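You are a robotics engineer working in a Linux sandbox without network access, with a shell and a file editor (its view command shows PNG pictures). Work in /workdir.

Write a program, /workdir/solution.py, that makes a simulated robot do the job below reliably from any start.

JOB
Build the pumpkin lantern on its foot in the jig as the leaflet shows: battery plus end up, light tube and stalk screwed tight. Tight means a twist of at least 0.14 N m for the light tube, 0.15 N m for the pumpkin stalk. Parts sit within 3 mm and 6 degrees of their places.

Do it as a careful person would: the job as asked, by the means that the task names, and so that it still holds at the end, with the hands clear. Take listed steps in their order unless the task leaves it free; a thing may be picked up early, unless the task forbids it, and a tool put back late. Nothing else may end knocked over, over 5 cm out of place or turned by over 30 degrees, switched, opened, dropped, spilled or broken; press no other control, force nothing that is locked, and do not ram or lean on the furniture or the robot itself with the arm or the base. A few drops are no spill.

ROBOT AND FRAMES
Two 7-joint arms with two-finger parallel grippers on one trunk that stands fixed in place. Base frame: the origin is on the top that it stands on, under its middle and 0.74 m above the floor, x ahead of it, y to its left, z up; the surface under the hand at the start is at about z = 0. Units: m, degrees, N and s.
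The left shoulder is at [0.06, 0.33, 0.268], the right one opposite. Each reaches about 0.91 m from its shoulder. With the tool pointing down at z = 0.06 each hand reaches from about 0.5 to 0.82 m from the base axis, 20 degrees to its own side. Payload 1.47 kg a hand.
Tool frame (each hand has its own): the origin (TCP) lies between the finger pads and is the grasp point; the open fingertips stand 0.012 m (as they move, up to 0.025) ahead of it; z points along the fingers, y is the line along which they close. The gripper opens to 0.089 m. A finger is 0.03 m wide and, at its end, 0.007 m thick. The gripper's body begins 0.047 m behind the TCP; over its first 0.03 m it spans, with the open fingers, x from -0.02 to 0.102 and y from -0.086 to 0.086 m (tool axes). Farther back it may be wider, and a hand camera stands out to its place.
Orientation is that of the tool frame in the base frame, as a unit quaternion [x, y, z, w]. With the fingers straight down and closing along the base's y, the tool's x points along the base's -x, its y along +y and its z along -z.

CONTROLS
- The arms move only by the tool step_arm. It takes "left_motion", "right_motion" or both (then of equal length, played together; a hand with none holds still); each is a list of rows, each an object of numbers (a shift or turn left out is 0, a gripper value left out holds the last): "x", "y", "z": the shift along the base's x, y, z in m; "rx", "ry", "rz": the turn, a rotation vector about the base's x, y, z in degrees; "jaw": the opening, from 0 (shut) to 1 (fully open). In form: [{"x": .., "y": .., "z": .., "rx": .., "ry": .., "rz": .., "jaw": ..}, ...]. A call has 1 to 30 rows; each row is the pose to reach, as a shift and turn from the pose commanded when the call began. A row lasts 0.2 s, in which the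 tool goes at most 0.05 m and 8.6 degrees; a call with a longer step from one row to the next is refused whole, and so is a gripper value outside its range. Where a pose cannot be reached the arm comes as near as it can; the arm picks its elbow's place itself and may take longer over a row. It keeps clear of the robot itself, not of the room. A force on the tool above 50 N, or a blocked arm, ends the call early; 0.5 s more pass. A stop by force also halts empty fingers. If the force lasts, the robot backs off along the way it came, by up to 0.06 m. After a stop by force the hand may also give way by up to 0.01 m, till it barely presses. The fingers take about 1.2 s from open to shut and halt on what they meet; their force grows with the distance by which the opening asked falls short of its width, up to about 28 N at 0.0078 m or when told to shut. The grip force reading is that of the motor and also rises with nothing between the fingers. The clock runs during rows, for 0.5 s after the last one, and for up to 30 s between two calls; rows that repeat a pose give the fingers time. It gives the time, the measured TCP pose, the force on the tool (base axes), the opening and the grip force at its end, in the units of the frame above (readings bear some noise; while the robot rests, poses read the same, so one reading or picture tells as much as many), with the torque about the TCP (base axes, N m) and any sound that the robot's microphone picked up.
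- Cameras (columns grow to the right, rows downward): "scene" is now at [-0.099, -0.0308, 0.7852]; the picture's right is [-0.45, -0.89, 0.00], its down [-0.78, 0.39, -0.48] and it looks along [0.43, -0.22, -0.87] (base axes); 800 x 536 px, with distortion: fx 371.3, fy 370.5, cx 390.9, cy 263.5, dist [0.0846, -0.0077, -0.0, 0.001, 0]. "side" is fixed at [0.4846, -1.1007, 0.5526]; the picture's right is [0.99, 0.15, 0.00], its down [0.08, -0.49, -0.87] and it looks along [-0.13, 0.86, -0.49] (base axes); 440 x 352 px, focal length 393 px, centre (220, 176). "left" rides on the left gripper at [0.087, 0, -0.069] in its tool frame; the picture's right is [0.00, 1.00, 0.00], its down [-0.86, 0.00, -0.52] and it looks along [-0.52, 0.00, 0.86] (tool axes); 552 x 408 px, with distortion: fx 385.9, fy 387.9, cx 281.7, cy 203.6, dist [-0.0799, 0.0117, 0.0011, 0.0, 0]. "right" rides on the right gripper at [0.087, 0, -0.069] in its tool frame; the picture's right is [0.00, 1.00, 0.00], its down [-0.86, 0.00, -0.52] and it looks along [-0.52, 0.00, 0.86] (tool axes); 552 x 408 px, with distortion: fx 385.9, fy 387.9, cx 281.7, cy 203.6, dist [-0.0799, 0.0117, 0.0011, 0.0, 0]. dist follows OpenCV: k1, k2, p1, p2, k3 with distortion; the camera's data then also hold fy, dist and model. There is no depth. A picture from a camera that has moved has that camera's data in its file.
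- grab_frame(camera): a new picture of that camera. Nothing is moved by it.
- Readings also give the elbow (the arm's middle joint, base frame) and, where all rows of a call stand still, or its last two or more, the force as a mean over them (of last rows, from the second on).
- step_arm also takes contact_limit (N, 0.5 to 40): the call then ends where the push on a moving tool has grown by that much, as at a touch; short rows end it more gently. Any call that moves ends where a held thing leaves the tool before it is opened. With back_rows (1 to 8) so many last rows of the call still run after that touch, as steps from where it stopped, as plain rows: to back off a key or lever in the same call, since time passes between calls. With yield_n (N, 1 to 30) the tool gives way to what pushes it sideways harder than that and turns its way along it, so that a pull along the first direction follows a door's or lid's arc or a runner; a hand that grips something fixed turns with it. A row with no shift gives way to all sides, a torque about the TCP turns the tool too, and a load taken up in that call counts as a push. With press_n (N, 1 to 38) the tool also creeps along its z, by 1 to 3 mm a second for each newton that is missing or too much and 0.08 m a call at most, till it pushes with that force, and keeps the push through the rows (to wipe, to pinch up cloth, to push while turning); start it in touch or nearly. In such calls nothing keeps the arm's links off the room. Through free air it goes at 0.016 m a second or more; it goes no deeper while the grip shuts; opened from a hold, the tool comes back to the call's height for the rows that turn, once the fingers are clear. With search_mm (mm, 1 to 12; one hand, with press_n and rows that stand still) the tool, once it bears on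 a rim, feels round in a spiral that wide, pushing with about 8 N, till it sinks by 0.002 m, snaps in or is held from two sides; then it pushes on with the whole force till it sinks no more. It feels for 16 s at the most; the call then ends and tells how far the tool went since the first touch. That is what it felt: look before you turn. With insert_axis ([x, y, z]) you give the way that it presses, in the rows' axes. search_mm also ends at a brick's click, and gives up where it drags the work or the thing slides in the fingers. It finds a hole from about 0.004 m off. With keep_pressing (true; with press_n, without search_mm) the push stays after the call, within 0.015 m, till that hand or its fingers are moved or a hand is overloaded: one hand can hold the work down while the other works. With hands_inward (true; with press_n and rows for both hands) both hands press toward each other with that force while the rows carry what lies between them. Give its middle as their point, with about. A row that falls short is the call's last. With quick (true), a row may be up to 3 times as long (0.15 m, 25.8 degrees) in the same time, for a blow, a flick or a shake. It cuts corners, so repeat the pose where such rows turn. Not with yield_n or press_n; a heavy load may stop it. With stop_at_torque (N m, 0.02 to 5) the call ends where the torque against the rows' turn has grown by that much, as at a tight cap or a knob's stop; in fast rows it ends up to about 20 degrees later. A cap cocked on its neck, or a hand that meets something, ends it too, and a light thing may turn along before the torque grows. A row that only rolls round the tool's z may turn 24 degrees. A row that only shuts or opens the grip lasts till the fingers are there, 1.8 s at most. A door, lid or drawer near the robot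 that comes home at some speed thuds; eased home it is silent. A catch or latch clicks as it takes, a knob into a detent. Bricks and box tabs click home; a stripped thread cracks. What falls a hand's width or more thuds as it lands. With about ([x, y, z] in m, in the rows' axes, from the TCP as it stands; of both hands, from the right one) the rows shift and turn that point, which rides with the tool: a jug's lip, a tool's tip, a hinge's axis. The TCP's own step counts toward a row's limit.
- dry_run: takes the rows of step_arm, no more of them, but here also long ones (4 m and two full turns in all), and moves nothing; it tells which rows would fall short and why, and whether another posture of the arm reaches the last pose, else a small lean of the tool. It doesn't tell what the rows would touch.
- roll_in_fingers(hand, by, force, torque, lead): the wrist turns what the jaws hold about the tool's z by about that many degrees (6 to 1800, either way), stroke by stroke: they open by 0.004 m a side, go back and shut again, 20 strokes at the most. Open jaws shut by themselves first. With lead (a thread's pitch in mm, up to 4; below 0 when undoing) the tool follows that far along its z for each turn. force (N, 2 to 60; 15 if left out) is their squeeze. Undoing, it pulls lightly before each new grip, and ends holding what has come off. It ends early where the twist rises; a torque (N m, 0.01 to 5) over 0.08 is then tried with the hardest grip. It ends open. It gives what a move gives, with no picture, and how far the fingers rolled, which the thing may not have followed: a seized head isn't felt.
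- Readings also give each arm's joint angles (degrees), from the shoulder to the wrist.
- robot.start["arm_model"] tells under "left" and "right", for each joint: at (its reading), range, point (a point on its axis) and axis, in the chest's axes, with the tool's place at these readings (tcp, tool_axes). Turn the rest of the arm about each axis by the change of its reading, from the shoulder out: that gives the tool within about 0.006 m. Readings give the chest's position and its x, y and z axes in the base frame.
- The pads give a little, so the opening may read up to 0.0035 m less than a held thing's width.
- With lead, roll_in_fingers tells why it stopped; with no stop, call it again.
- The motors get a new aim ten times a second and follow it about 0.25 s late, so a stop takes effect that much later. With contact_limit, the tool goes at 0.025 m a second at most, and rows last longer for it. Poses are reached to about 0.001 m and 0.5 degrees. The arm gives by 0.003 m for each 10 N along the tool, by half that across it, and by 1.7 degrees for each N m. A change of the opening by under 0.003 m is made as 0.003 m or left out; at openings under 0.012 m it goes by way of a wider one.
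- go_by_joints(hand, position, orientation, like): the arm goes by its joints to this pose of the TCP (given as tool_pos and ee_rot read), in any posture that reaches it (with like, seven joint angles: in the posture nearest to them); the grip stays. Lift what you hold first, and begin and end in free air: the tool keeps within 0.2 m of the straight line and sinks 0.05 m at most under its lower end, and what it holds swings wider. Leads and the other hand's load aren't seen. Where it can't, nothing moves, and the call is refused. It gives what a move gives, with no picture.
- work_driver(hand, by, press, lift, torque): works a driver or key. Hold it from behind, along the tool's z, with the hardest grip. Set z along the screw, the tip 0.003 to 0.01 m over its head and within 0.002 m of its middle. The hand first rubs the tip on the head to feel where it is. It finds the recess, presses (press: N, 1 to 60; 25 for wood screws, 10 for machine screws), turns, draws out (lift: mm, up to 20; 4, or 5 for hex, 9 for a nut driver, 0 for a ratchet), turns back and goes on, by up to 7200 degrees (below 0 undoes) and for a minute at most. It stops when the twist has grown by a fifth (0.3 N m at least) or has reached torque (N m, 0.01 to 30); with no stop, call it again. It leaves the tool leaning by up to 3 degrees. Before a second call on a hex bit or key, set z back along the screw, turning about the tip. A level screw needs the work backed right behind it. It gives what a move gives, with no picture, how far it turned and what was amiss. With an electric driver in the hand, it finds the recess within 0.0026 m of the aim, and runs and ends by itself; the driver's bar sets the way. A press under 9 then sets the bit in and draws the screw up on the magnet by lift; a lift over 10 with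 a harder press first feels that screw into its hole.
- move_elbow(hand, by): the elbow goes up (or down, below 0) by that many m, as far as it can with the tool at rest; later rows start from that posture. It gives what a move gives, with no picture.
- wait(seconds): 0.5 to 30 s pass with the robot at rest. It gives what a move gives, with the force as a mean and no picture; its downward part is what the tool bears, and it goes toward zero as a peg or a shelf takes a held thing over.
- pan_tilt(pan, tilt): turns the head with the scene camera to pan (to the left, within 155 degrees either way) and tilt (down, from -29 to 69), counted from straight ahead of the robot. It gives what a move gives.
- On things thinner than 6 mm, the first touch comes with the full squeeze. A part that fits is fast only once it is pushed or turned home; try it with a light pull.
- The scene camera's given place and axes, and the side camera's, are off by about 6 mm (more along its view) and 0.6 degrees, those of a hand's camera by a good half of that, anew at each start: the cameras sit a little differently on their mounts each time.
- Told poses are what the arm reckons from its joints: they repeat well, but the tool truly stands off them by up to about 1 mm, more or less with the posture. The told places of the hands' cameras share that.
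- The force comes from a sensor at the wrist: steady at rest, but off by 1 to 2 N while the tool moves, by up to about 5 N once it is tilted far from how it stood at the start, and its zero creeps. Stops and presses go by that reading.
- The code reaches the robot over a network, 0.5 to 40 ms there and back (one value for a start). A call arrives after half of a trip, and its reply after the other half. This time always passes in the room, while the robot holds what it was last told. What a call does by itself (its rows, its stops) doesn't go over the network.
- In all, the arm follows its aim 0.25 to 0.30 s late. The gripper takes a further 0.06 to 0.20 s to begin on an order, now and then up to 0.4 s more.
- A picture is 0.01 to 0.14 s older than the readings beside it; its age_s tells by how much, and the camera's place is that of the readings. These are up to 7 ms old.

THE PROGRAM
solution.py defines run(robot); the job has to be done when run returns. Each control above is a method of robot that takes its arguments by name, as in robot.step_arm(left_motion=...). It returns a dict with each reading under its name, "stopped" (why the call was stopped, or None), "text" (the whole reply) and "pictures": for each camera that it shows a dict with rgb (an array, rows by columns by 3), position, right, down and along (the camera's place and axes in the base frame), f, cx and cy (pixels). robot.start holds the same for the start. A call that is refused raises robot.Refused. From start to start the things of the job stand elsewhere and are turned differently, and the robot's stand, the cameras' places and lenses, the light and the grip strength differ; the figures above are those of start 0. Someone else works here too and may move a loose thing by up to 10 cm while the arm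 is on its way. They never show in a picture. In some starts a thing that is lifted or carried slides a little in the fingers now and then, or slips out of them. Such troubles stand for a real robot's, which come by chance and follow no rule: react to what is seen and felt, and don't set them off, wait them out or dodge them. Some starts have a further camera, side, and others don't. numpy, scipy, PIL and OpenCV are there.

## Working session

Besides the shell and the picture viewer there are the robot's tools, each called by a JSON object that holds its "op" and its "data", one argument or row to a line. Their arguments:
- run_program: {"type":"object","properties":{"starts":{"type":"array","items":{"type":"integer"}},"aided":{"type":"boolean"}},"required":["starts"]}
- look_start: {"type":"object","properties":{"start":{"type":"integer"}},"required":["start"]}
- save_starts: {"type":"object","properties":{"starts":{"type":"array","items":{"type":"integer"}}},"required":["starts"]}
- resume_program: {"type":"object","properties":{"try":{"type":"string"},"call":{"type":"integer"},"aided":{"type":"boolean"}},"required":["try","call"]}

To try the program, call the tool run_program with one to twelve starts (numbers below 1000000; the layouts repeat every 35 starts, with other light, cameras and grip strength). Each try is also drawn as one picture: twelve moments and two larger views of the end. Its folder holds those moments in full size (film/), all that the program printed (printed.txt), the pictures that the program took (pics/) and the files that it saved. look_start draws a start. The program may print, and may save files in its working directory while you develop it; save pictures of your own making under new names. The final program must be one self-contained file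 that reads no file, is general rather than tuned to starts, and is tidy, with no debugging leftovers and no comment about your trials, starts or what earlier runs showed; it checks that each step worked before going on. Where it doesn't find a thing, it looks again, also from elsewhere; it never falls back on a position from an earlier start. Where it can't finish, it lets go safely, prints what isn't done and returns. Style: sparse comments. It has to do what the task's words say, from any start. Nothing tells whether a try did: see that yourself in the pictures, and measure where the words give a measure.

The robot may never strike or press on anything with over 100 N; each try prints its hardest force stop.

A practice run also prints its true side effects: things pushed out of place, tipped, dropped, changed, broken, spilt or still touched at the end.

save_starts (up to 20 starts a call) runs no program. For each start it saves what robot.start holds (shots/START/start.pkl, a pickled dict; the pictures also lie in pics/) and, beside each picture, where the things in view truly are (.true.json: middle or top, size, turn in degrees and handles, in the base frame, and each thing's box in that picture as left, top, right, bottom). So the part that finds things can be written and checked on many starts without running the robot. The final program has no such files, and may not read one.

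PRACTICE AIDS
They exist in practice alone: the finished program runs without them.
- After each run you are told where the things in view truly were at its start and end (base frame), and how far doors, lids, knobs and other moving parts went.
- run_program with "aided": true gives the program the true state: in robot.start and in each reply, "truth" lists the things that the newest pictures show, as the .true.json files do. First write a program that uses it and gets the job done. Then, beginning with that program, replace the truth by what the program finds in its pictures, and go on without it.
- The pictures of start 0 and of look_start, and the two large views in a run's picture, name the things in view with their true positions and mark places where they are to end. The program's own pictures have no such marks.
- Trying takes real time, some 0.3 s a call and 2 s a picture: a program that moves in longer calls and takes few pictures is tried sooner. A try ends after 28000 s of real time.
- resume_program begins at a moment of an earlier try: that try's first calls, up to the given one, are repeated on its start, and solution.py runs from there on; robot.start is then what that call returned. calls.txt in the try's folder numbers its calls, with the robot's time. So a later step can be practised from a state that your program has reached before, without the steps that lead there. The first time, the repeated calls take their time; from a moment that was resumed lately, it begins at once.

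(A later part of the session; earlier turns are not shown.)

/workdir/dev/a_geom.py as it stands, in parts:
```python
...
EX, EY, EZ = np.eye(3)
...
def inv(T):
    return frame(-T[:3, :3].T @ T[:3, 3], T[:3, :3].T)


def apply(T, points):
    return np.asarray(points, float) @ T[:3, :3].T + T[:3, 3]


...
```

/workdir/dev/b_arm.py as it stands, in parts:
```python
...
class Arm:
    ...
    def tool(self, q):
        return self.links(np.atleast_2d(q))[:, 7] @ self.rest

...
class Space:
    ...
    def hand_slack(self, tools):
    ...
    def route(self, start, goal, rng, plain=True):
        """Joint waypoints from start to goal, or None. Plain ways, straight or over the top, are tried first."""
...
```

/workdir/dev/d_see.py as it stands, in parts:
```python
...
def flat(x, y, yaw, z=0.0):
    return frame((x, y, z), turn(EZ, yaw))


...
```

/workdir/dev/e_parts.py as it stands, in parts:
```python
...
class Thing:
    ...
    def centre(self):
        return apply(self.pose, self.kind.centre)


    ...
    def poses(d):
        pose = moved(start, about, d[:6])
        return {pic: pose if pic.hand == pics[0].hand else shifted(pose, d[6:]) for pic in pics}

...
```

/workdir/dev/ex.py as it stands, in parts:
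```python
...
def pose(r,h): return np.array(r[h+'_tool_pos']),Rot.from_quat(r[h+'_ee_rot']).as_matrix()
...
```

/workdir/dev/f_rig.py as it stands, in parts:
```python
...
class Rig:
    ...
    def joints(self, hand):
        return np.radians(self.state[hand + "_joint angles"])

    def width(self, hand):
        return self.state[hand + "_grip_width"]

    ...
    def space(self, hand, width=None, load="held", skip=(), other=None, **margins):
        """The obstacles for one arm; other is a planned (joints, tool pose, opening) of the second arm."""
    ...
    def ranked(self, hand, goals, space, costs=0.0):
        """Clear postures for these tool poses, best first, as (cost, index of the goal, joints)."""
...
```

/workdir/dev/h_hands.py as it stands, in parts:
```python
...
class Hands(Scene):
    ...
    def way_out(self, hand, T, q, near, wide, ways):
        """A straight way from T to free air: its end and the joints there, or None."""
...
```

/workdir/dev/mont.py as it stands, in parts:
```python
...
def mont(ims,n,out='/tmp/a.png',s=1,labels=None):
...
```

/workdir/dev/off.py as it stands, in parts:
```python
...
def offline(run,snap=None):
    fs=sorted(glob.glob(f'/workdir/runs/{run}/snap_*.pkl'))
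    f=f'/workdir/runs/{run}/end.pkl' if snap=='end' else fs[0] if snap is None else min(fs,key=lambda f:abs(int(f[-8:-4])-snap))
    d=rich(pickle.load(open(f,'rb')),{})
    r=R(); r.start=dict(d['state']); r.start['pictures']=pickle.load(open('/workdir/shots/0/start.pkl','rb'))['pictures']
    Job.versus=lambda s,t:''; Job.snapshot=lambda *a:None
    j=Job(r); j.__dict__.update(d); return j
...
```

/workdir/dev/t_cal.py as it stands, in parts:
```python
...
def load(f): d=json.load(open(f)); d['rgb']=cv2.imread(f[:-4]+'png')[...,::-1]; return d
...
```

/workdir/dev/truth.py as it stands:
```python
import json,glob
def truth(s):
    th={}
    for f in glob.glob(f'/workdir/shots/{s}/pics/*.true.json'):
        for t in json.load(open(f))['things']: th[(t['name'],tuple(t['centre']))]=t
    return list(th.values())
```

{"op": "run_program", "data": {
  "starts": [3,4,7,8,11,12,16,20],
  "aided": true
}}

```text
start 3: the program ran to its end; ended at 920 s after 448 calls; force stops 0; side effects: none; picture: runs/032_start3/film.png
truly, at the start (base frame, m): battery middle [0.406, -0.057, 0.025], turned 105.0 degrees; pumpkin lobe middle [0.429, -0.284, 0.019], turned -84.0 degrees; pumpkin lobe middle [0.337, -0.071, 0.019], turned -175.0 degrees; pumpkin lobe middle [0.483, -0.116, 0.019], turned -47.0 degrees; pumpkin lobe middle [0.785, -0.39, 0.019], turned 146.0 degrees; pumpkin lobe middle [0.488, -0.461, 0.019], turned -46.0 degrees; pumpkin lobe middle [0.503, -0.213, 0.019], turned -41.0 degrees; pumpkin crown middle [0.137, -0.229, 0.012], turned 132.0 degrees; pumpkin leaf middle [0.56, -0.441, 0.004], turned -42.0 degrees; light tube middle [0.34, -0.366, 0.016], turned -141.0 degrees; pumpkin stalk middle [0.618, -0.311, 0.016], turned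 -88.0 degrees; lantern leaflet middle [0.592, 0.043, 0.133], turned -46.0 degrees; lantern foot middle [0.375, -0.191, 0.016], turned -45.0 degrees
truly, at the end (base frame, m): battery middle [0.376, -0.191, 0.029], turned 93.0 degrees; pumpkin lobe middle [0.386, -0.146, 0.06], turned 76.0 degrees; pumpkin lobe middle [0.408, -0.222, 0.06], turned -43.0 degrees; pumpkin lobe middle [0.342, -0.159, 0.06], turned 136.0 degrees; pumpkin lobe middle [0.364, -0.235, 0.06], turned -103.0 degrees; pumpkin lobe middle [0.331, -0.204, 0.06], turned -163.0 degrees; pumpkin lobe middle [0.419, -0.178, 0.06], turned 16.0 degrees; pumpkin crown middle [0.375, -0.191, 0.119], turned -180.0 degrees; pumpkin leaf middle [0.389, -0.206, 0.135], turned -51.0 degrees; light tube middle [0.375, -0.191, 0.085], turned 77.0 degrees; pumpkin stalk middle [0.375, -0.191, 0.155], turned -111.0 degrees; lantern leaflet middle [0.592, 0.043, 0.133], turned -46.0 degrees
The lantern is built.

start 4: the program ran to its end; ended at 939 s after 442 calls; force stops 0; side effects: none; picture: runs/032_start4/film.png
truly, at the start (base frame, m): battery middle [0.359, 0.215, 0.025], turned 6.0 degrees; pumpkin lobe middle [0.192, 0.048, 0.019], turned -19.0 degrees; pumpkin lobe middle [0.141, 0.166, 0.019], turned 11.0 degrees; pumpkin lobe middle [0.472, -0.256, 0.019], turned -75.0 degrees; pumpkin lobe middle [0.289, -0.082, 0.019], turned -19.0 degrees; pumpkin lobe middle [0.198, -0.261, 0.019], turned 68.0 degrees; pumpkin lobe middle [0.384, -0.094, 0.019], turned -80.0 degrees; pumpkin crown middle [0.492, 0.124, 0.012], turned 125.0 degrees; pumpkin leaf middle [0.394, -0.459, 0.004], turned 25.0 degrees; light tube middle [0.398, -0.574, 0.016], turned -49.0 degrees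; pumpkin stalk middle [0.22, -0.485, 0.016], turned 54.0 degrees; lantern foot middle [0.33, -0.2, 0.016], turned -90.0 degrees; lantern leaflet middle [0.653, -0.193, 0.133], turned -87.0 degrees
truly, at the end (base frame, m): battery middle [0.33, -0.2, 0.029], turned -80.0 degrees; pumpkin lobe middle [0.328, -0.154, 0.06], turned 92.0 degrees; pumpkin lobe middle [0.289, -0.178, 0.06], turned 152.0 degrees; pumpkin lobe middle [0.369, -0.175, 0.06], turned 32.0 degrees; pumpkin lobe middle [0.371, -0.221, 0.06], turned -28.0 degrees; pumpkin lobe middle [0.332, -0.246, 0.06], turned -87.0 degrees; pumpkin lobe middle [0.291, -0.225, 0.06], turned -147.0 degrees; pumpkin crown middle [0.33, -0.199, 0.119], turned 100.0 degrees; pumpkin leaf middle [0.33, -0.22, 0.135], turned -93.0 degrees; light tube middle [0.33, -0.2, 0.085], turned 122.0 degrees; pumpkin stalk middle [0.33, -0.2, 0.155], turned 41.0 degrees; lantern foot middle [0.33, -0.2, 0.016], turned -88.0 degrees
The lantern is built.

start 7: the program ran to its end; ended at 963 s after 575 calls; force stops 0; side effects: none; picture: runs/032_start7/film.png
truly, at the start (base frame, m): battery middle [0.437, 0.063, 0.025], turned -143.0 degrees; pumpkin lobe middle [0.168, 0.191, 0.019], turned -20.0 degrees; pumpkin lobe middle [0.229, 0.237, 0.019], turned 25.0 degrees; pumpkin lobe middle [0.509, 0.436, 0.019], turned -167.0 degrees; pumpkin lobe middle [0.044, 0.121, 0.019], turned -75.0 degrees; pumpkin lobe middle [0.326, -0.028, 0.019], turned -53.0 degrees; pumpkin lobe middle [0.367, 0.196, 0.019], turned 34.0 degrees; pumpkin crown middle [0.69, 0.325, 0.012], turned -64.0 degrees; pumpkin leaf middle [0.039, -0.147, 0.004], turned 68.0 degrees; light tube middle [0.261,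 0.001, 0.016], turned -163.0 degrees; pumpkin stalk middle [0.103, -0.051, 0.016], turned 25.0 degrees; lantern leaflet middle [0.6, -0.043, 0.133], turned -132.0 degrees; lantern foot middle [0.304, 0.12, 0.016], turned -135.0 degrees
truly, at the end (base frame, m): battery middle [0.304, 0.12, 0.029], turned -126.0 degrees; pumpkin lobe middle [0.336, 0.154, 0.06], turned 45.0 degrees; pumpkin lobe middle [0.316, 0.076, 0.06], turned -75.0 degrees; pumpkin lobe middle [0.272, 0.088, 0.06], turned -135.0 degrees; pumpkin lobe middle [0.259, 0.132, 0.06], turned 165.0 degrees; pumpkin lobe middle [0.291, 0.165, 0.06], turned 105.0 degrees; pumpkin lobe middle [0.349, 0.109, 0.06], turned -15.0 degrees; pumpkin crown middle [0.304, 0.121, 0.119], turned -48.0 degrees; pumpkin leaf middle [0.414, 0.22, 0.004], turned -54.0 degrees; light tube middle [0.304, 0.12, 0.085], turned 50.0 degrees; pumpkin stalk middle [0.103, -0.051, 0.016], turned 25.0 degrees
add: the battery slipped out of the left hand
add: the lobe is not where it was
add: the leaf slipped out of the right hand
add: no way was found to grip the leaf
add: the leaf is not where it was
add: the leaf is not where it was
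add: the leaf is not where it was
add: the leaf is not where it was
add: the leaf is not where it was
add: the leaf is not where it was
add: the leaf is not where it was
Not done: the leaf is not on; the stalk is not on

start 8: the program ran to its end; ended at 912 s after 455 calls; force stops 0; side effects: none; picture: runs/032_start8/film.png
truly, at the start (base frame, m): battery middle [0.286, 0.245, 0.025], turned -129.0 degrees; pumpkin lobe middle [0.487, 0.132, 0.019], turned -127.0 degrees; pumpkin lobe middle [0.661, 0.306, 0.019], turned 63.0 degrees; pumpkin lobe middle [0.407, 0.461, 0.019], turned 78.0 degrees; pumpkin lobe middle [0.094, 0.118, 0.019], turned 20.0 degrees; pumpkin lobe middle [0.242, 0.074, 0.037], turned 23.0 degrees; pumpkin lobe middle [0.109, -0.136, 0.019], turned 45.0 degrees; pumpkin crown middle [0.737, 0.472, 0.012], turned 80.0 degrees; pumpkin leaf middle [0.31, -0.19, 0.004], turned 157.0 degrees; light tube middle [0.202, 0.256, 0.016], turned 52.0 degrees; pumpkin stalk middle [0.196, 0.171, 0.016], turned -69.0 degrees; lantern foot middle [0.375, 0.191, 0.016], turned -135.0 degrees; lantern leaflet middle [0.672, 0.033, 0.133], turned -133.0 degrees
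truly, at the end (base frame, m): battery middle [0.375, 0.191, 0.029], turned -144.0 degrees; pumpkin lobe middle [0.342, 0.158, 0.06], turned -134.0 degrees; pumpkin lobe middle [0.33, 0.203, 0.06], turned 166.0 degrees; pumpkin lobe middle [0.387, 0.147, 0.06], turned -74.0 degrees; pumpkin lobe middle [0.407, 0.225, 0.06], turned 46.0 degrees; pumpkin lobe middle [0.42, 0.18, 0.06], turned -14.0 degrees; pumpkin lobe middle [0.362, 0.236, 0.06], turned 106.0 degrees; pumpkin crown middle [0.375, 0.192, 0.119], turned 36.0 degrees; pumpkin leaf middle [0.361, 0.176, 0.135], turned -134.0 degrees; light tube middle [0.375, 0.191, 0.085], turned 32.0 degrees; pumpkin stalk middle [0.375, 0.191, 0.155], turned -76.0 degrees
The lantern is built.

start 11: the program ran to its end; ended at 981 s after 490 calls; force stops 0; side effects: none; picture: runs/032_start11/film.png
truly, at the start (base frame, m): battery middle [0.156, 0.172, 0.025], turned -55.0 degrees; pumpkin lobe middle [0.15, -0.134, 0.019], turned -4.0 degrees; pumpkin lobe middle [0.249, 0.381, 0.019], turned 154.0 degrees; pumpkin lobe middle [0.227, 0.31, 0.019], turned -37.0 degrees; pumpkin lobe middle [0.33, -0.443, 0.019], turned 132.0 degrees; pumpkin lobe middle [0.201, 0.074, 0.019], turned 147.0 degrees; pumpkin lobe middle [0.161, -0.019, 0.019], turned -158.0 degrees; pumpkin crown middle [0.417, 0.271, 0.012], turned 93.0 degrees; pumpkin leaf middle [0.513, -0.29, 0.004], turned -137.0 degrees; light tube middle [0.388, -0.073, 0.016], turned -75.0 degrees; pumpkin stalk middle [0.054, -0.22, 0.016], turned -134.0 degrees; lantern leaflet middle [0.604, 0.014, 0.133], turned -87.0 degrees; lantern foot middle [0.28, -0.05, 0.016], turned -90.0 degrees
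truly, at the end (base frame, m): battery middle [0.28, -0.051, 0.029], turned -115.0 degrees; pumpkin lobe middle [0.32, -0.073, 0.06], turned -29.0 degrees; pumpkin lobe middle [0.241, -0.074, 0.06], turned -149.0 degrees; pumpkin lobe middle [0.279, -0.004, 0.06], turned 91.0 degrees; pumpkin lobe middle [0.239, -0.028, 0.06], turned 151.0 degrees; pumpkin lobe middle [0.28, -0.096, 0.06], turned -89.0 degrees; pumpkin lobe middle [0.32, -0.027, 0.06], turned 31.0 degrees; pumpkin crown middle [0.28, -0.05, 0.119], turned 63.0 degrees; pumpkin leaf middle [0.28, -0.071, 0.135], turned -92.0 degrees; light tube middle [0.28, -0.05, 0.085], turned 124.0 degrees; pumpkin stalk middle [0.28, -0.05, 0.155], turned -99.0 degrees; lantern leaflet middle [0.604, 0.014, 0.133], turned -87.0 degrees
The lantern is built.

start 12: the program ran to its end; ended at 674 s after 401 calls; force stops 0; side effects: pk stalk is still touched; picture: runs/032_start12/film.png
truly, at the start (base frame, m): battery middle [0.4, 0.102, 0.025], turned -170.0 degrees; pumpkin lobe middle [0.232, 0.341, 0.019], turned -72.0 degrees; pumpkin lobe middle [0.483, 0.217, 0.019], turned 134.0 degrees; pumpkin lobe middle [0.625, 0.223, 0.019], turned 179.0 degrees; pumpkin lobe middle [0.27, 0.11, 0.019], turned 141.0 degrees; pumpkin lobe middle [0.119, 0.106, 0.019], turned 161.0 degrees; pumpkin lobe middle [0.39, -0.041, 0.019], turned 123.0 degrees; pumpkin crown middle [0.62, 0.462, 0.012], turned 138.0 degrees; pumpkin leaf middle [0.282, -0.123, 0.004], turned 92.0 degrees; light tube middle [0.202, 0.047, 0.067], turned -56.0 degrees; pumpkin stalk middle [0.09, -0.037, 0.016], turned -116.0 degrees; lantern leaflet middle [0.649, 0.024, 0.133], turned -138.0 degrees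; lantern foot middle [0.375, 0.191, 0.016], turned -135.0 degrees
truly, at the end (base frame, m): battery middle [0.375, 0.19, 0.029], turned -159.0 degrees; pumpkin lobe middle [0.407, 0.223, 0.06], turned 45.0 degrees; pumpkin lobe middle [0.386, 0.146, 0.06], turned -75.0 degrees; pumpkin lobe middle [0.342, 0.157, 0.06], turned -135.0 degrees; pumpkin lobe middle [0.419, 0.178, 0.06], turned -15.0 degrees; pumpkin lobe middle [0.33, 0.202, 0.06], turned 165.0 degrees; pumpkin lobe middle [0.362, 0.235, 0.06], turned 105.0 degrees; pumpkin crown middle [0.375, 0.19, 0.119], turned 94.0 degrees; pumpkin leaf middle [0.36, 0.176, 0.134], turned -135.0 degrees; light tube middle [0.375, 0.19, 0.085], turned -41.0 degrees; pumpkin stalk middle [0.291, -0.292, 0.275], turned -163.0 degrees
add: the stalk could not be taken in a way that serves
add: the stalk could not be taken in a way that serves
add: the stalk could not be taken in a way that serves
add: the stalk could not be taken in a way that serves
add: the stalk could not be taken in a way that serves
add: the stalk could not be taken in a way that serves
add: the stalk could not be taken in a way that serves
add: the stalk could not be taken in a way that serves
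add: the stalk could not be taken in a way that serves
Not done: the stalk is not on

start 16: the program ran to its end; ended at 955 s after 491 calls; force stops 0; side effects: none; picture: runs/032_start16/film.png
truly, at the start (base frame, m): battery middle [0.585, 0.407, 0.025], turned 95.0 degrees; pumpkin lobe middle [0.483, 0.479, 0.019], turned 127.0 degrees; pumpkin lobe middle [0.509, 0.13, 0.019], turned -1.0 degrees; pumpkin lobe middle [0.41, 0.325, 0.019], turned -118.0 degrees; pumpkin lobe middle [0.271, 0.125, 0.019], turned 11.0 degrees; pumpkin lobe middle [0.289, 0.259, 0.019], turned 176.0 degrees; pumpkin lobe middle [0.429, 0.036, 0.019], turned 141.0 degrees; pumpkin crown middle [0.684, 0.302, 0.012], turned 127.0 degrees; pumpkin leaf middle [0.098, 0.042, 0.004], turned 11.0 degrees; light tube middle [0.185, 0.194, 0.016], turned 63.0 degrees; pumpkin stalk middle [0.053, 0.101, 0.016], turned 33.0 degrees; lantern leaflet middle [0.6, -0.046, 0.133], turned -133.0 degrees; lantern foot middle [0.375, 0.191, 0.016], turned -135.0 degrees
truly, at the end (base frame, m): battery middle [0.375, 0.191, 0.029], turned 20.0 degrees; pumpkin lobe middle [0.331, 0.202, 0.06], turned 166.0 degrees; pumpkin lobe middle [0.42, 0.178, 0.06], turned -15.0 degrees; pumpkin lobe middle [0.387, 0.146, 0.06], turned -75.0 degrees; pumpkin lobe middle [0.343, 0.158, 0.06], turned -134.0 degrees; pumpkin lobe middle [0.408, 0.223, 0.06], turned 46.0 degrees; pumpkin lobe middle [0.363, 0.235, 0.06], turned 106.0 degrees; pumpkin crown middle [0.376, 0.19, 0.119], turned 85.0 degrees; pumpkin leaf middle [0.362, 0.175, 0.135], turned -134.0 degrees; light tube middle [0.375, 0.19, 0.085], turned 115.0 degrees; pumpkin stalk middle [0.375, 0.19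, 0.155], turned -4.0 degrees
add: the left hand closed to 0 mm, not 22 mm
The lantern is built.

start 20: the program ran to its end; ended at 906 s after 476 calls; force stops 0; side effects: none; picture: runs/032_start20/film.png
truly, at the start (base frame, m): battery middle [0.422, 0.487, 0.025], turned -4.0 degrees; pumpkin lobe middle [0.32, 0.277, 0.019], turned 171.0 degrees; pumpkin lobe middle [0.41, 0.332, 0.018], turned 15.0 degrees; pumpkin lobe middle [0.552, 0.484, 0.019], turned -115.0 degrees; pumpkin lobe middle [0.085, -0.089, 0.019], turned -46.0 degrees; pumpkin lobe middle [0.194, 0.199, 0.019], turned -68.0 degrees; pumpkin lobe middle [0.206, -0.024, 0.019], turned -180.0 degrees; pumpkin crown middle [0.709, 0.401, 0.012], turned -123.0 degrees; pumpkin leaf middle [0.462, 0.105, 0.004], turned -78.0 degrees; light tube middle [0.134, 0.066, 0.016], turned -161.0 degrees; pumpkin stalk middle [0.306, -0.073, 0.016], turned 75.0 degrees; lantern leaflet middle [0.586, -0.06, 0.133], turned -139.0 degrees; lantern foot middle [0.375, 0.191, 0.016], turned -135.0 degrees
truly, at the end (base frame, m): battery middle [0.374, 0.191, 0.029], turned -77.0 degrees; pumpkin lobe middle [0.387, 0.146, 0.06], turned -74.0 degrees; pumpkin lobe middle [0.329, 0.202, 0.06], turned 166.0 degrees; pumpkin lobe middle [0.42, 0.18, 0.06], turned -14.0 degrees; pumpkin lobe middle [0.343, 0.157, 0.06], turned -133.0 degrees; pumpkin lobe middle [0.407, 0.224, 0.06], turned 46.0 degrees; pumpkin lobe middle [0.361, 0.235, 0.06], turned 107.0 degrees; pumpkin crown middle [0.374, 0.191, 0.119], turned -102.0 degrees; pumpkin leaf middle [0.36, 0.176, 0.135], turned -136.0 degrees; light tube middle [0.374, 0.191, 0.085], turned 48.0 degrees; pumpkin stalk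 middle [0.374, 0.191, 0.155], turned -1.0 degrees; lantern leaflet middle [0.586, -0.06, 0.133], turned -139.0 degrees
add: the lobe slipped out of the left hand
add: the crown slipped out of the left hand
The lantern is built.
```

```bash
cd /workdir; echo 7; sed -n '/add leaf/,$p' runs/032_start7/log.txt | cut -c1-190 | head -22; echo 12;  sed -n '/add stalk/,$p' runs/032_start12/log.txt | cut -c1-190 | head -12; grep -h "yaws\|PRESS\|sound" runs/032*/log.txt /dev/null -H | sed "s/runs.032_//; s/.log.txt//; s/'//g" | cut -c1-130 | grep -v "^[a-z0-9]*:\[[0-9][0-9]\]" | grep -v "\[1[01].\] yaws"
```

```text
7
[771] === add leaf 2
[787] pick leaf right q0.78 d1.2 a0.0 tilt35 w0.022 True [ 0.04 -0.15  0.  ] [ 4.49 15.  ] | err [-1.18 -0.86  1.12] tilt 0/0
[791] grip right 0.0203 28.1
[802] stopped go_by_joints stopped (right hand): the held thing left the tool; the commanded pose is now the measured one
[802] TROUBLE add the leaf slipped out of the right hand | call:1009 < follow:1121 < travel:1106 < hover:1895 < bring:1902 < add:2040
[802] === add leaf 1
[827] TROUBLE add no way was found to grip the leaf | pick:1636 < fetch:1846 < add:2039
[827] === add leaf 2
[848] TROUBLE add the leaf is not where it was | pick:1602 < fetch:1846 < add:2039
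[848] === add leaf 1
[867] TROUBLE add the leaf is not where it was | pick:1602 < fetch:1846 < add:2039
[867] === add leaf 1
[885] TROUBLE add the leaf is not where it was | pick:1602 < fetch:1846 < add:2039
[885] === add leaf 1
[904] TROUBLE add the leaf is not where it was | pick:1602 < fetch:1846 < add:2039
[904] === add leaf 1
[921] TROUBLE add the leaf is not where it was | pick:1602 < fetch:1846 < add:2039
[921] === add leaf 1
[942] TROUBLE add the leaf is not where it was | pick:1602 < fetch:1846 < add:2039
[942] === add leaf 1
[962] TROUBLE add the leaf is not where it was | pick:1602 < fetch:1846 < add:2039
[963] cpu 143.088952373 wall 6941.958145856857 1116.2762653827667 MB 394
12
[652] === add stalk 1
[662] pick stalk right q0.90 d1.2 a0.0 tilt20 w0.023 False [ 0.09 -0.04  0.01] [ 7.96 13.77] | err [-0.61 -0.31  0.14] tilt 0/0
[666] grip right 0.0233 28.1
[669] TROUBLE add the stalk could not be taken in a way that serves | fetch:1854 < add:2039
[669] === add stalk 0
[669] TROUBLE add the stalk could not be taken in a way that serves | fetch:1854 < add:2039
[669] === add stalk 0
[669] TROUBLE add the stalk could not be taken in a way that serves | fetch:1854 < add:2039
[669] === add stalk 0
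[669] TROUBLE add the stalk could not be taken in a way that serves | fetch:1854 < add:2039
[669] === add stalk 0
[669] TROUBLE add the stalk could not be taken in a way that serves | fetch:1854 < add:2039
start11:[138] yaws [( leaf, -137.0), ( tube, -75.0), ( foot, -90.0)] -89.8
start11:[677] yaws [( leaf, -137.0), ( tube, 122.0), ( foot, -88.0)] -88.4
start11:[681] yaws [( leaf, -137.0), ( tube, 122.0), ( foot, -88.0)] -88.4
start11:[716] yaws [( leaf, -137.0), ( tube, 122.0), ( foot, -88.0)] -88.6
start11:[750] yaws [( leaf, -89.0), ( tube, 122.0), ( foot, -88.0)] -88.4
start11:[977] yaws [( leaf, -92.0), ( tube, 124.0), ( foot, -90.0)] -88.4
start12:[590] yaws [( leaf, 92.0), ( tube, -41.0), ( foot, -135.0)] -134.8
start12:[620] yaws [( leaf, 92.0), ( tube, -41.0), ( foot, -135.0)] -134.8
start12:[652] yaws [( leaf, -135.0), ( tube, -41.0), ( foot, -135.0)] -134.5
start16:[647] yaws [( leaf, 11.0), ( tube, 111.0), ( foot, -135.0)] -134.8
start16:[679] yaws [( leaf, 11.0), ( tube, 111.0), ( foot, -135.0)] -134.4
start16:[743] yaws [( leaf, -135.0), ( tube, 111.0), ( foot, -135.0)] -134.8
start16:[952] yaws [( leaf, -134.0), ( tube, 115.0), ( foot, -135.0)] -134.8
start20:[613] yaws [( leaf, -78.0), ( tube, 46.0), ( foot, -134.0)] -133.9
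start20:[683] yaws [( leaf, -78.0), ( tube, 46.0), ( foot, -134.0)] -133.9
start20:[718] yaws [( leaf, -133.0), ( tube, 46.0), ( foot, -134.0)] -133.9
start20:[904] yaws [( leaf, -136.0), ( tube, 48.0), ( foot, -134.0)] -133.8
start3:[617] yaws [( leaf, -42.0), ( tube, 77.0), ( foot, -44.0)] -44.5
start3:[676] yaws [( leaf, -42.0), ( tube, 77.0), ( foot, -44.0)] -44.5
start3:[717] yaws [( leaf, -47.0), ( tube, 77.0), ( foot, -44.0)] -44.2
start3:[917] yaws [( leaf, -51.0), ( tube, 77.0), ( foot, -44.0)] -44.2
start4:[640] yaws [( leaf, 25.0), ( tube, 120.0), ( foot, -90.0)] -89.2
start4:[678] yaws [( leaf, 25.0), ( tube, 120.0), ( foot, -90.0)] -89.2
start4:[731] yaws [( leaf, -91.0), ( tube, 121.0), ( foot, -89.0)] -89.2
start4:[937] yaws [( leaf, -93.0), ( tube, 122.0), ( foot, -88.0)] -89.2
start7:[153] yaws [( leaf, 68.0), ( tube, -163.0), ( foot, -135.0)] -135.0
start7:[726] yaws [( leaf, 68.0), ( tube, 50.0), ( foot, -135.0)] -134.6
start7:[729] yaws [( leaf, 68.0), ( tube, 50.0), ( foot, -135.0)] -134.6
start7:[771] yaws [( leaf, 68.0), ( tube, 50.0), ( foot, -135.0)] -134.4
start8:[639] yaws [( leaf, 157.0), ( tube, 33.0), ( foot, -134.0)] -133.9
start8:[673] yaws [( leaf, 157.0), ( tube, 33.0), ( foot, -134.0)] -134.4
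start8:[717] yaws [( leaf, -130.0), ( tube, 33.0), ( foot, -134.0)] -133.9
start8:[909] yaws [( leaf, -134.0), ( tube, 32.0), ( foot, -134.0)] -133.9
```

```bash
cd /workdir; cat > dev/v_post.py <<'E'
import glob,re,sys,numpy as np
np.set_printoptions(linewidth=200,suppress=True)
rows=[]
for f in glob.glob(f'/workdir/runs/{sys.argv[1]}_start*/moves.txt'):
    for l in open(f):
        if 'go_by_joints' in l:
            a=[eval(x) for x in re.findall(r'\[[^\]]*\]',l)]
            q=np.array(a[0] if ' left ' in l else a[1]); rows.append((q,np.array(a[2]),f.split('/')[3],l[:6],' left ' in l))
Q=np.array([r[0] for r in rows]);L=np.array([r[1] for r in rows]); d=abs(Q-L).max(1)
print(len(d),np.percentile(d,[50,75,90,95,99]))
for i in np.argsort(-d)[:int(sys.argv[2])]: print(rows[i][2:],Q[i],L[i])
E
python3 dev/v_post.py 032 14; grep -H refused runs/032*/log.txt | cut -c1-150
```

```text
998 [ 1.    2.    4.    5.   13.06]
('032_start7', '73.6 g', True) [ 70 -37  30  96 163 -87 135] [ 74 -68  21 123  -9  88 -55]
('032_start11', '757.4 ', False) [138 -40  -7 101 153 -78 -54] [ 97 -67   0 130   1  72  97]
('032_start7', '78.0 g', True) [ 99 -39   4 102 165 -14 -48] [ 87 -45  16 121  86  -2  41]
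('032_start11', '760.4 ', False) [171 -45   7 117 111 -22 -51] [143 -54  16 131  72   1   1]
('032_start7', '81.7 g', True) [ 45 -55 -12 125 120  65 -44] [ 83 -64 -17 122 108  37 -58]
('032_start7', '91.2 g', True) [ 56 -63 -11 113 -18 107 -97] [ 84 -68 -10 111 -31 118 -77]
('032_start3', '62.5 g', False) [ 15   1  22 129  -4  48  70] [ 37   1   0 129  -4  49  69]
('032_start7', '4.7 go', False) [  44    1   22  117    3   67 -149] [  66    1    0  117    4   67 -149]
('032_start11', '169.2 ', False) [ 19   1  18 126  61  40  82] [ 37   2   0 125  61  40  82]
('032_start11', '328.8 ', True) [ 43  -1  15 129  -7  52  93] [ 58  -1   0 129  -8  52  93]
('032_start11', '416.6 ', True) [  12   -1  -14  142   52   53 -130] [  -1   -1   -1  142   52   53 -130]
('032_start16', '52.1 g', True) [-12   4 -11  99  -7  72  57] [-22   4   0  99  -8  72  58]
('032_start7', '610.6 ', False) [ 83   3  11 128   3  48 -72] [ 94   3   0 128   4  48 -73]
('032_start16', '326.8 ', True) [  7  -4  -1 155 -28  -8  27] [  5  -4  -1 155 -38  -8  35]
runs/032_start16/log.txt:[763] refused right [ 30. -15.  56. 123.  13.  66.  38.] [59. 31.  0. 57.  0. 93. 34.]
runs/032_start16/log.txt:[763] refused right [ 30. -15.  56. 123.  13.  66.  38.] [44.  8. 28. 90.  7. 79. 36.]
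runs/032_start16/log.txt:[763] refused right [ 30. -15.  56. 123.  13.  66.  38.] [ 37.  -3.  42. 107.  10.  72.  37.]
runs/032_start16/log.txt:[764] refused right [ 34.  -9.  49. 115.  12.  69.  38.] [ 37.  -3.  42. 107.  10.  72.  37.]
runs/032_start3/log.txt:[617] refused right [ -47.  -22.   -2.  128.   -1.   74. -143.] [  10.  -22.    0.  128.    0.   74. -143.]
runs/032_start3/log.txt:[620] refused right [ -18.  -22.   -2.  128.   -0.   74. -143.] [  10.  -22.    0.  128.    0.   74. -143.]
runs/032_start3/log.txt:[621] refused right [  -5.  -22.   -0.  128.   -0.   74. -143.] [  10.  -22.    0.  128.    0.   74. -143.]
runs/032_start3/log.txt:[622] refused right [   3.  -22.   -0.  128.   -0.   74. -143.] [  10.  -22.    0.  128.    0.   74. -143.]
runs/032_start3/log.txt:[622] refused right [   3.  -22.   -0.  128.   -0.   74. -143.] [  10.  -22.    0.  128.    0.   74. -143.]
runs/032_start3/log.txt:[622] refused right [   3.  -22.   -0.  128.   -0.   74. -143.] [  10.  -22.    0.  128.    0.   74. -143.]
runs/032_start7/log.txt:[78] refused left [ 99. -39.   4. 102. 165. -14. -48.] [101. -46.   3. 123.  87.  35. -50.]
runs/032_start7/log.txt:[80] refused left [ 95. -43.   6. 113. 124.  13. -44.] [101. -46.   3. 123.  87.  35. -50.]
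runs/032_start7/log.txt:[80] refused left [ 95. -43.   6. 113. 124.  13. -44.] [ 98. -44.   4. 118. 105.  24. -47.]
runs/032_start7/log.txt:[80] refused left [ 95. -43.   6. 113. 124.  13. -44.] [ 97. -43.   5. 116. 115.  19. -46.]
runs/032_start7/log.txt:[451] refused left [ 17. -15.  -5. 151. -18.  13. -98.] [  4.  27.  -1. 142. -74. -57. -23.]
runs/032_start7/log.txt:[451] refused left [ 17. -15.  -5. 151. -18.  13. -98.] [ 11.   6.  -3. 147. -46. -22. -61.]
runs/032_start8/log.txt:[130] refused left [  8. -15.  -3. 146.  11.  36.  -2.] [-13.   2.  -2. 142.  66. -31. -40.]
```

```bash
cd /workdir/dev; cat > v_tmp.py <<'E'
from world import *
j=offline('032_start7',827)
for t in j.things:
    if not t.placed: print(t.kind.name,t.centre()*1000,t.pose[:3,2],t.quality,t.shown)
print([t for t in j.truth if 'leaf' in t['name']])
import glob
fs=sorted(glob.glob('/workdir/runs/032_start7/pics/*.png')); print(len(fs),fs[-1])
sel=fs[-40:-16:3]
mont([cv2.imread(f)[...,::-1].copy() for f in sel],4,labels=[f[-16:] for f in sel])
E
python3 v_tmp.py; cat mont.py
```

```text
stalk [100.32 -50.95  12.97] [-0.  0.  1.] 0.9105284241012003 0.9999998171298031
leaf [409.74 223.51   2.95] [0. 0. 1.] 0.8987487071168159 0.9999997934199065
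[{'name': 'pumpkin leaf', 'centre': [0.414, 0.22, 0.004], 'size': [0.063, 0.032, 0.008], 'yaw': -54.0, 'tilt': 0, 'foot_top_z': [0.0, 0.008]}, {'name': 'lantern leaflet', 'centre': [0.6, -0.043, 0.133], 'size': [0.42, 0.193, 0.265], 'yaw': -132.0, 'tilt': 0, 'foot_top_z': [0.0, 0.265]}]
106 /workdir/runs/032_start7/pics/625_left.png
import cv2,numpy as np,pickle,sys
def mont(ims,n,out='/tmp/a.png',s=1,labels=None):
    ims=[np.ascontiguousarray(i) for i in ims]
    if s!=1: ims=[cv2.resize(i,None,fx=s,fy=s,interpolation=cv2.INTER_CUBIC if s>1 else cv2.INTER_AREA) for i in ims]
    h=max(i.shape[0] for i in ims); w=max(i.shape[1] for i in ims)
    o=np.zeros((h*((len(ims)+n-1)//n),w*n,3),np.uint8)
    for k,i in enumerate(ims):
        if i.ndim==2: i=np.dstack([i]*3)
        if labels: cv2.putText(i,str(labels[k]),(3,14),0,0.45,(255,255,0),1,cv2.LINE_AA)
        o[k//n*h:k//n*h+i.shape[0],k%n*w:k%n*w+i.shape[1]]=i
    cv2.imwrite(out,o[...,::-1])
```

View /tmp/a.png

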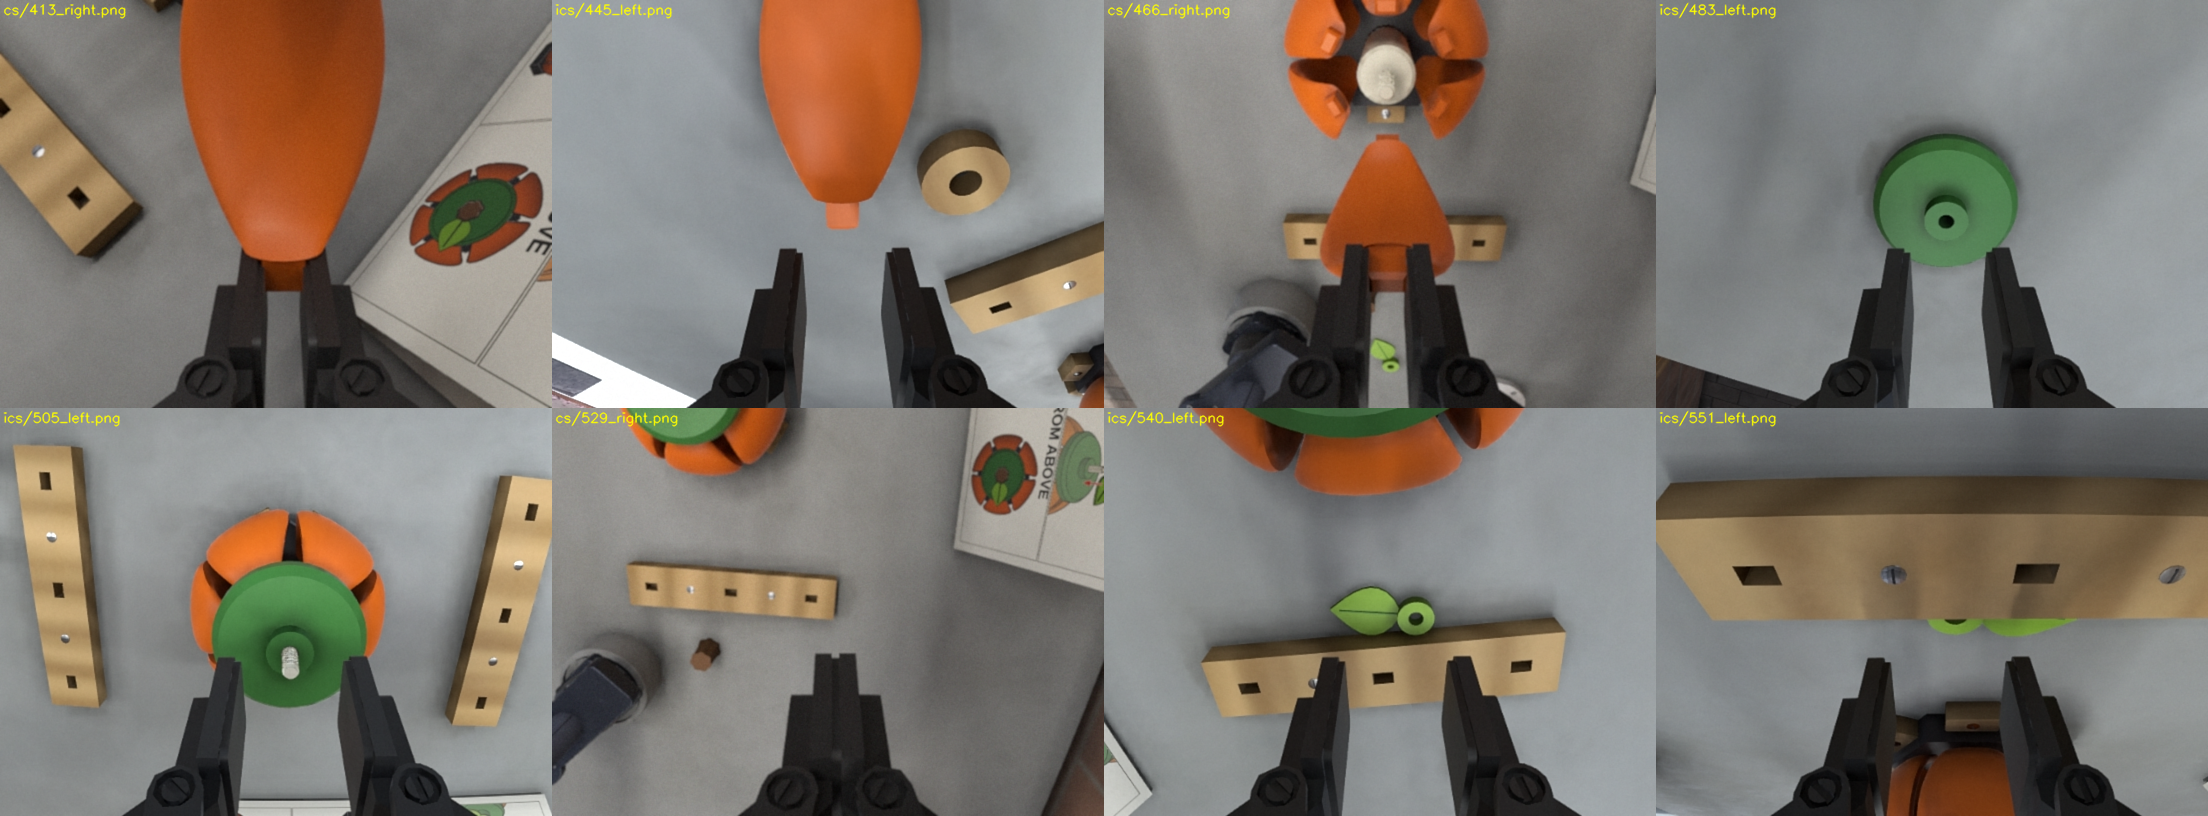

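```bash
cd /workdir/dev; cat > v_tmp.py <<'E'
from world import *
j=offline('032_start12',669); j.__class__=Sim
hand='right'; self=j; thing=j.held[hand]; kind=thing.kind
print(np.degrees(j.joints('right')).round(),np.degrees(j.joints('left')).round(),j.tool('right')[:3,3],j.tool('left')[:3,3],j.space(hand).why(j.joints(hand))*1000)
near = self.space(hand, self.width(hand) + 0.012, None, margin=0.01, floor=0.0005)
spots = apply(self.leaflet, [(x, y, 0) for x in np.arange(-0.42, 0.43, 0.03) for y in np.arange(-0.54, -0.13, 0.03)])
room = near.tree.query(spots + 0.02 * EZ)[0] - kind.radius
costs = (40 * np.maximum(0.07 - room, 0) + 20 * np.maximum(0.2 - np.linalg.norm(spots - self.foot[hand][:3, 3], axis=1), 0)
 + sum(30 * np.maximum(0.33 - np.linalg.norm((spots - arm.shoulder)[:, :2], axis=1), 0) for arm in self.arms.values())
                 + 20 * np.maximum(0.22 - spots[:, 0], 0) + 2 * np.linalg.norm(spots - self.tool(hand)[:3, 3], axis=1))
best = [i for i in np.argsort(costs) if room[i] > 0.015][:10]
print(spots[best][:,:2].round(2).tolist(),costs[best])
rest=kind.rests[0]; poses=np.array([flat(*spots[i, :2], yaw) @ rest for i in best for yaw in range(0, 360, 45)])@inv(thing.pose)
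print((near.hand_slack(poses)>=0).sum())
R=self.ranked(hand,poses,near,np.repeat(costs[best], 8)); print(len(R))
for _,i,q in R[:5]:
    out=self.way_out(hand,poses[i],q,near,self.space(hand),[EZ]); print(bool(out), out and bool(self.space(hand).route(self.joints(hand),out[1],self.rng)))
E
python3 v_tmp.py
```

```text
[  70.  -30.   -0.  154.   23.   61. -111.] [-50. -22.  -0. 128.  -0.  74. 154.] [ 0.09 -0.04  0.18] [0.29 0.61 0.29] [[  6.56 162.      inf 202.77 223.56  86.93  87.64  97.71 151.52]]
[[0.37, 0.46], [0.35, 0.49], [0.4, 0.48], [0.38, 0.51], [0.42, 0.5], [0.4, 0.53], [0.44, 0.52], [0.62, 0.37], [0.64, 0.34], [0.42, 0.55]] [1.2  1.22 1.26 1.27 1.31 1.33 1.37 1.38 1.38 1.38]
80
0
```

```bash
cd /workdir; cat >> dev/v_post.py <<'E'
if len(sys.argv)>3:
    print()
    for i in np.argsort(L[:,1])[:int(sys.argv[3])]: print(rows[i][2:],L[i],d[i])
E
python3 dev/v_post.py 032 0 16; python3 -c "
import pickle; m=pickle.load(open('/workdir/shots/0/start.pkl','rb'))['arm_model']; print(m['left']['range'],m['right']['range'], m['left']['axis'][0], m['right']['axis'][0])"; awk '$1>66 && $1<112' runs/032_start7/moves.txt | cut -c1-140; sed -n 1,14p runs/032_start7/log.txt | cut -c1-150
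```

```text
998 [ 1.    2.    4.    5.   13.06]

('032_start7', '32.9 g', False) [-43 -68 -20 128 -42  95 107] 1
('032_start7', '91.2 g', True) [ 84 -68 -10 111 -31 118 -77] 28
('032_start7', '85.2 g', True) [102 -68   3 123  20 102 -40] 2
('032_start11', '764.4 ', False) [148 -68  39 160 -10  81  57] 1
('032_start7', '73.6 g', True) [ 74 -68  21 123  -9  88 -55] 190
('032_start11', '757.4 ', False) [ 97 -67   0 130   1  72  97] 152
('032_start7', '81.7 g', True) [ 83 -64 -17 122 108  37 -58] 38
('032_start12', '288.4 ', False) [ 35 -63 -25 132  -2 101  83] 1
('032_start7', '83.5 g', True) [ 73 -62  -4 124  70  84 -42] 0
('032_start7', '38.8 g', True) [ -2 -61  36 160  33  76 149] 0
('032_start7', '643.5 ', False) [ 22 -60 -11 156  58  69 -89] 1
('032_start12', '4.5 go', True) [-21 -57  39 158  34  74 149] 1
('032_start7', '799.2 ', False) [102 -57  14 149 -14  95  -4] 3
('032_start8', '5.8 go', True) [  68  -57  -39  158  -34   74 -149] 1
('032_start11', '189.2 ', True) [  82  -57    0  162  -24   54 -128] 0
('032_start11', '613.3 ', True) [-25 -57  -2 164  -4  72  69] 1
[[-175.0, 175.0], [-116.0, 118.0], [-175.0, 175.0], [-3.0, 181.0], [-175.0, 175.0], [-95.0, 178.0], [-175.0, 175.0]] [[-175.0, 175.0], [-116.0, 118.0], [-175.0, 175.0], [-3.0, 181.0], [-175.0, 175.0], [-95.0, 178.0], [-175.0, 175.0]] [0.0, 0.0, -1.0] [0.0, 0.0, 1.0]
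68.1 go_by_joints left [37, -34, 10, 116, -5, 66, -27] [-108, -38, -1, 135, -1, 83, 87] [38, -34, 9, 116, -4, 66, -27]
73.6 go_by_joints left [70, -37, 30, 96, 163, -87, 135] [-108, -38, -1, 135, -1, 83, 87] [74, -68, 21, 123, -9, 88, -55]
78.0 go_by_joints left [99, -39, 4, 102, 165, -14, -48] [-108, -38, -1, 135, -1, 83, 87] [87, -45, 16, 121, 86, -2, 41]
79.7 go_by_joints left [95, -43, 6, 113, 124, 13, -44] [-108, -38, -1, 135, -1, 83, 87] [100, -42, 3, 112, 126, 11, -49]
81.7 go_by_joints left [45, -55, -12, 125, 120, 65, -44] [-108, -38, -1, 135, -1, 83, 87] [83, -64, -17, 122, 108, 37, -58]
83.5 go_by_joints left [73, -62, -4, 124, 70, 84, -42] [-108, -38, -1, 135, -1, 83, 87] [73, -62, -4, 124, 70, 84, -42]
85.2 go_by_joints left [100, -68, 3, 123, 21, 102, -41] [-108, -38, -1, 135, -1, 83, 87] [102, -68, 3, 123, 20, 102, -40]
86.4 go_by_joints left [102, -53, 3, 144, 10, 83, -54] [-108, -38, -1, 135, -1, 83, 87] [104, -53, 2, 145, 9, 83, -53]
91.2 go_by_joints left [56, -63, -11, 113, -18, 107, -97] [-108, -38, -1, 135, -1, 83, 87] [84, -68, -10, 111, -31, 118, -77]
93.2 go_by_joints left [34, -34, -44, 125, -18, 74, -33] [-108, -38, -1, 135, -1, 83, 87] [33, -34, -43, 125, -18, 74, -33]
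96.3 go_by_joints left [66, -22, 1, 132, 0, 44, 0] [-108, -38, -1, 135, -1, 83, 87] [68, -22, -1, 132, 0, 44, 0]
101.6 go_by_joints left [34, 6, 0, 124, -2, 47, 26] [-108, -38, -1, 135, -1, 83, 87] [35, 6, 0, 124, -2, 47, 26]
105.6 step_arm  [34, 6, 0, 124, -2, 47, 26] [-108, -38, -1, 135, -1, 83, 87] []
106.4 go_by_joints left [34, 7, 1, 129, 0, 44, 26] [-108, -38, -1, 135, -1, 83, 87] [36, 8, 0, 129, 0, 44, 26]
107.4 step_arm  [34, 10, 1, 130, 0, 40, 26] [-108, -38, -1, 135, -1, 83, 87] []
110.8 step_arm  [34, 12, 1, 129, 0, 40, 25] [-108, -38, -1, 135, -1, 83, 87] []
[20] fingers 0.10014466021281007 1.0
[20] cal right 5 0.88 [ 1.19  2.16 -0.01] [ 0.16 -0.3   0.4 ] [302.85 119.59  -0.04] 44.91025201140041
[50] fingers 0.0665039500088514 1.0
[50] cal left 5 0.95 [-3.19  0.65 -3.11] [ 0.34 -0.08  0.51] [302.92 119.97  -0.07] 44.97135973657811
[74] posture [ 70. -37.  30.  96. 163. -87. 135.] [ 74. -68.  21. 123.  -9.  88. -55.]
[78] posture [ 99. -39.   4. 102. 165. -14. -48.] [ 87. -45.  16. 121.  86.  -2.  41.]
[78] refused left [ 99. -39.   4. 102. 165. -14. -48.] [101. -46.   3. 123.  87.  35. -50.]
[80] refused left [ 95. -43.   6. 113. 124.  13. -44.] [101. -46.   3. 123.  87.  35. -50.]
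[80] refused left [ 95. -43.   6. 113. 124.  13. -44.] [ 98. -44.   4. 118. 105.  24. -47.]
[80] refused left [ 95. -43.   6. 113. 124.  13. -44.] [ 97. -43.   5. 116. 115.  19. -46.]
[82] posture [ 45. -55. -12. 125. 120.  65. -44.] [ 83. -64. -17. 122. 108.  37. -58.]
[97] === add battery 12
[108] pick battery left q0.82 d0.8 a0.1 tilt0 w0.014 True [0.43 0.06 0.02] [15. 15.] | err [-3.52  0.01 -2.85] tilt 0/0
[114] grip left 0.0141 27.5
```

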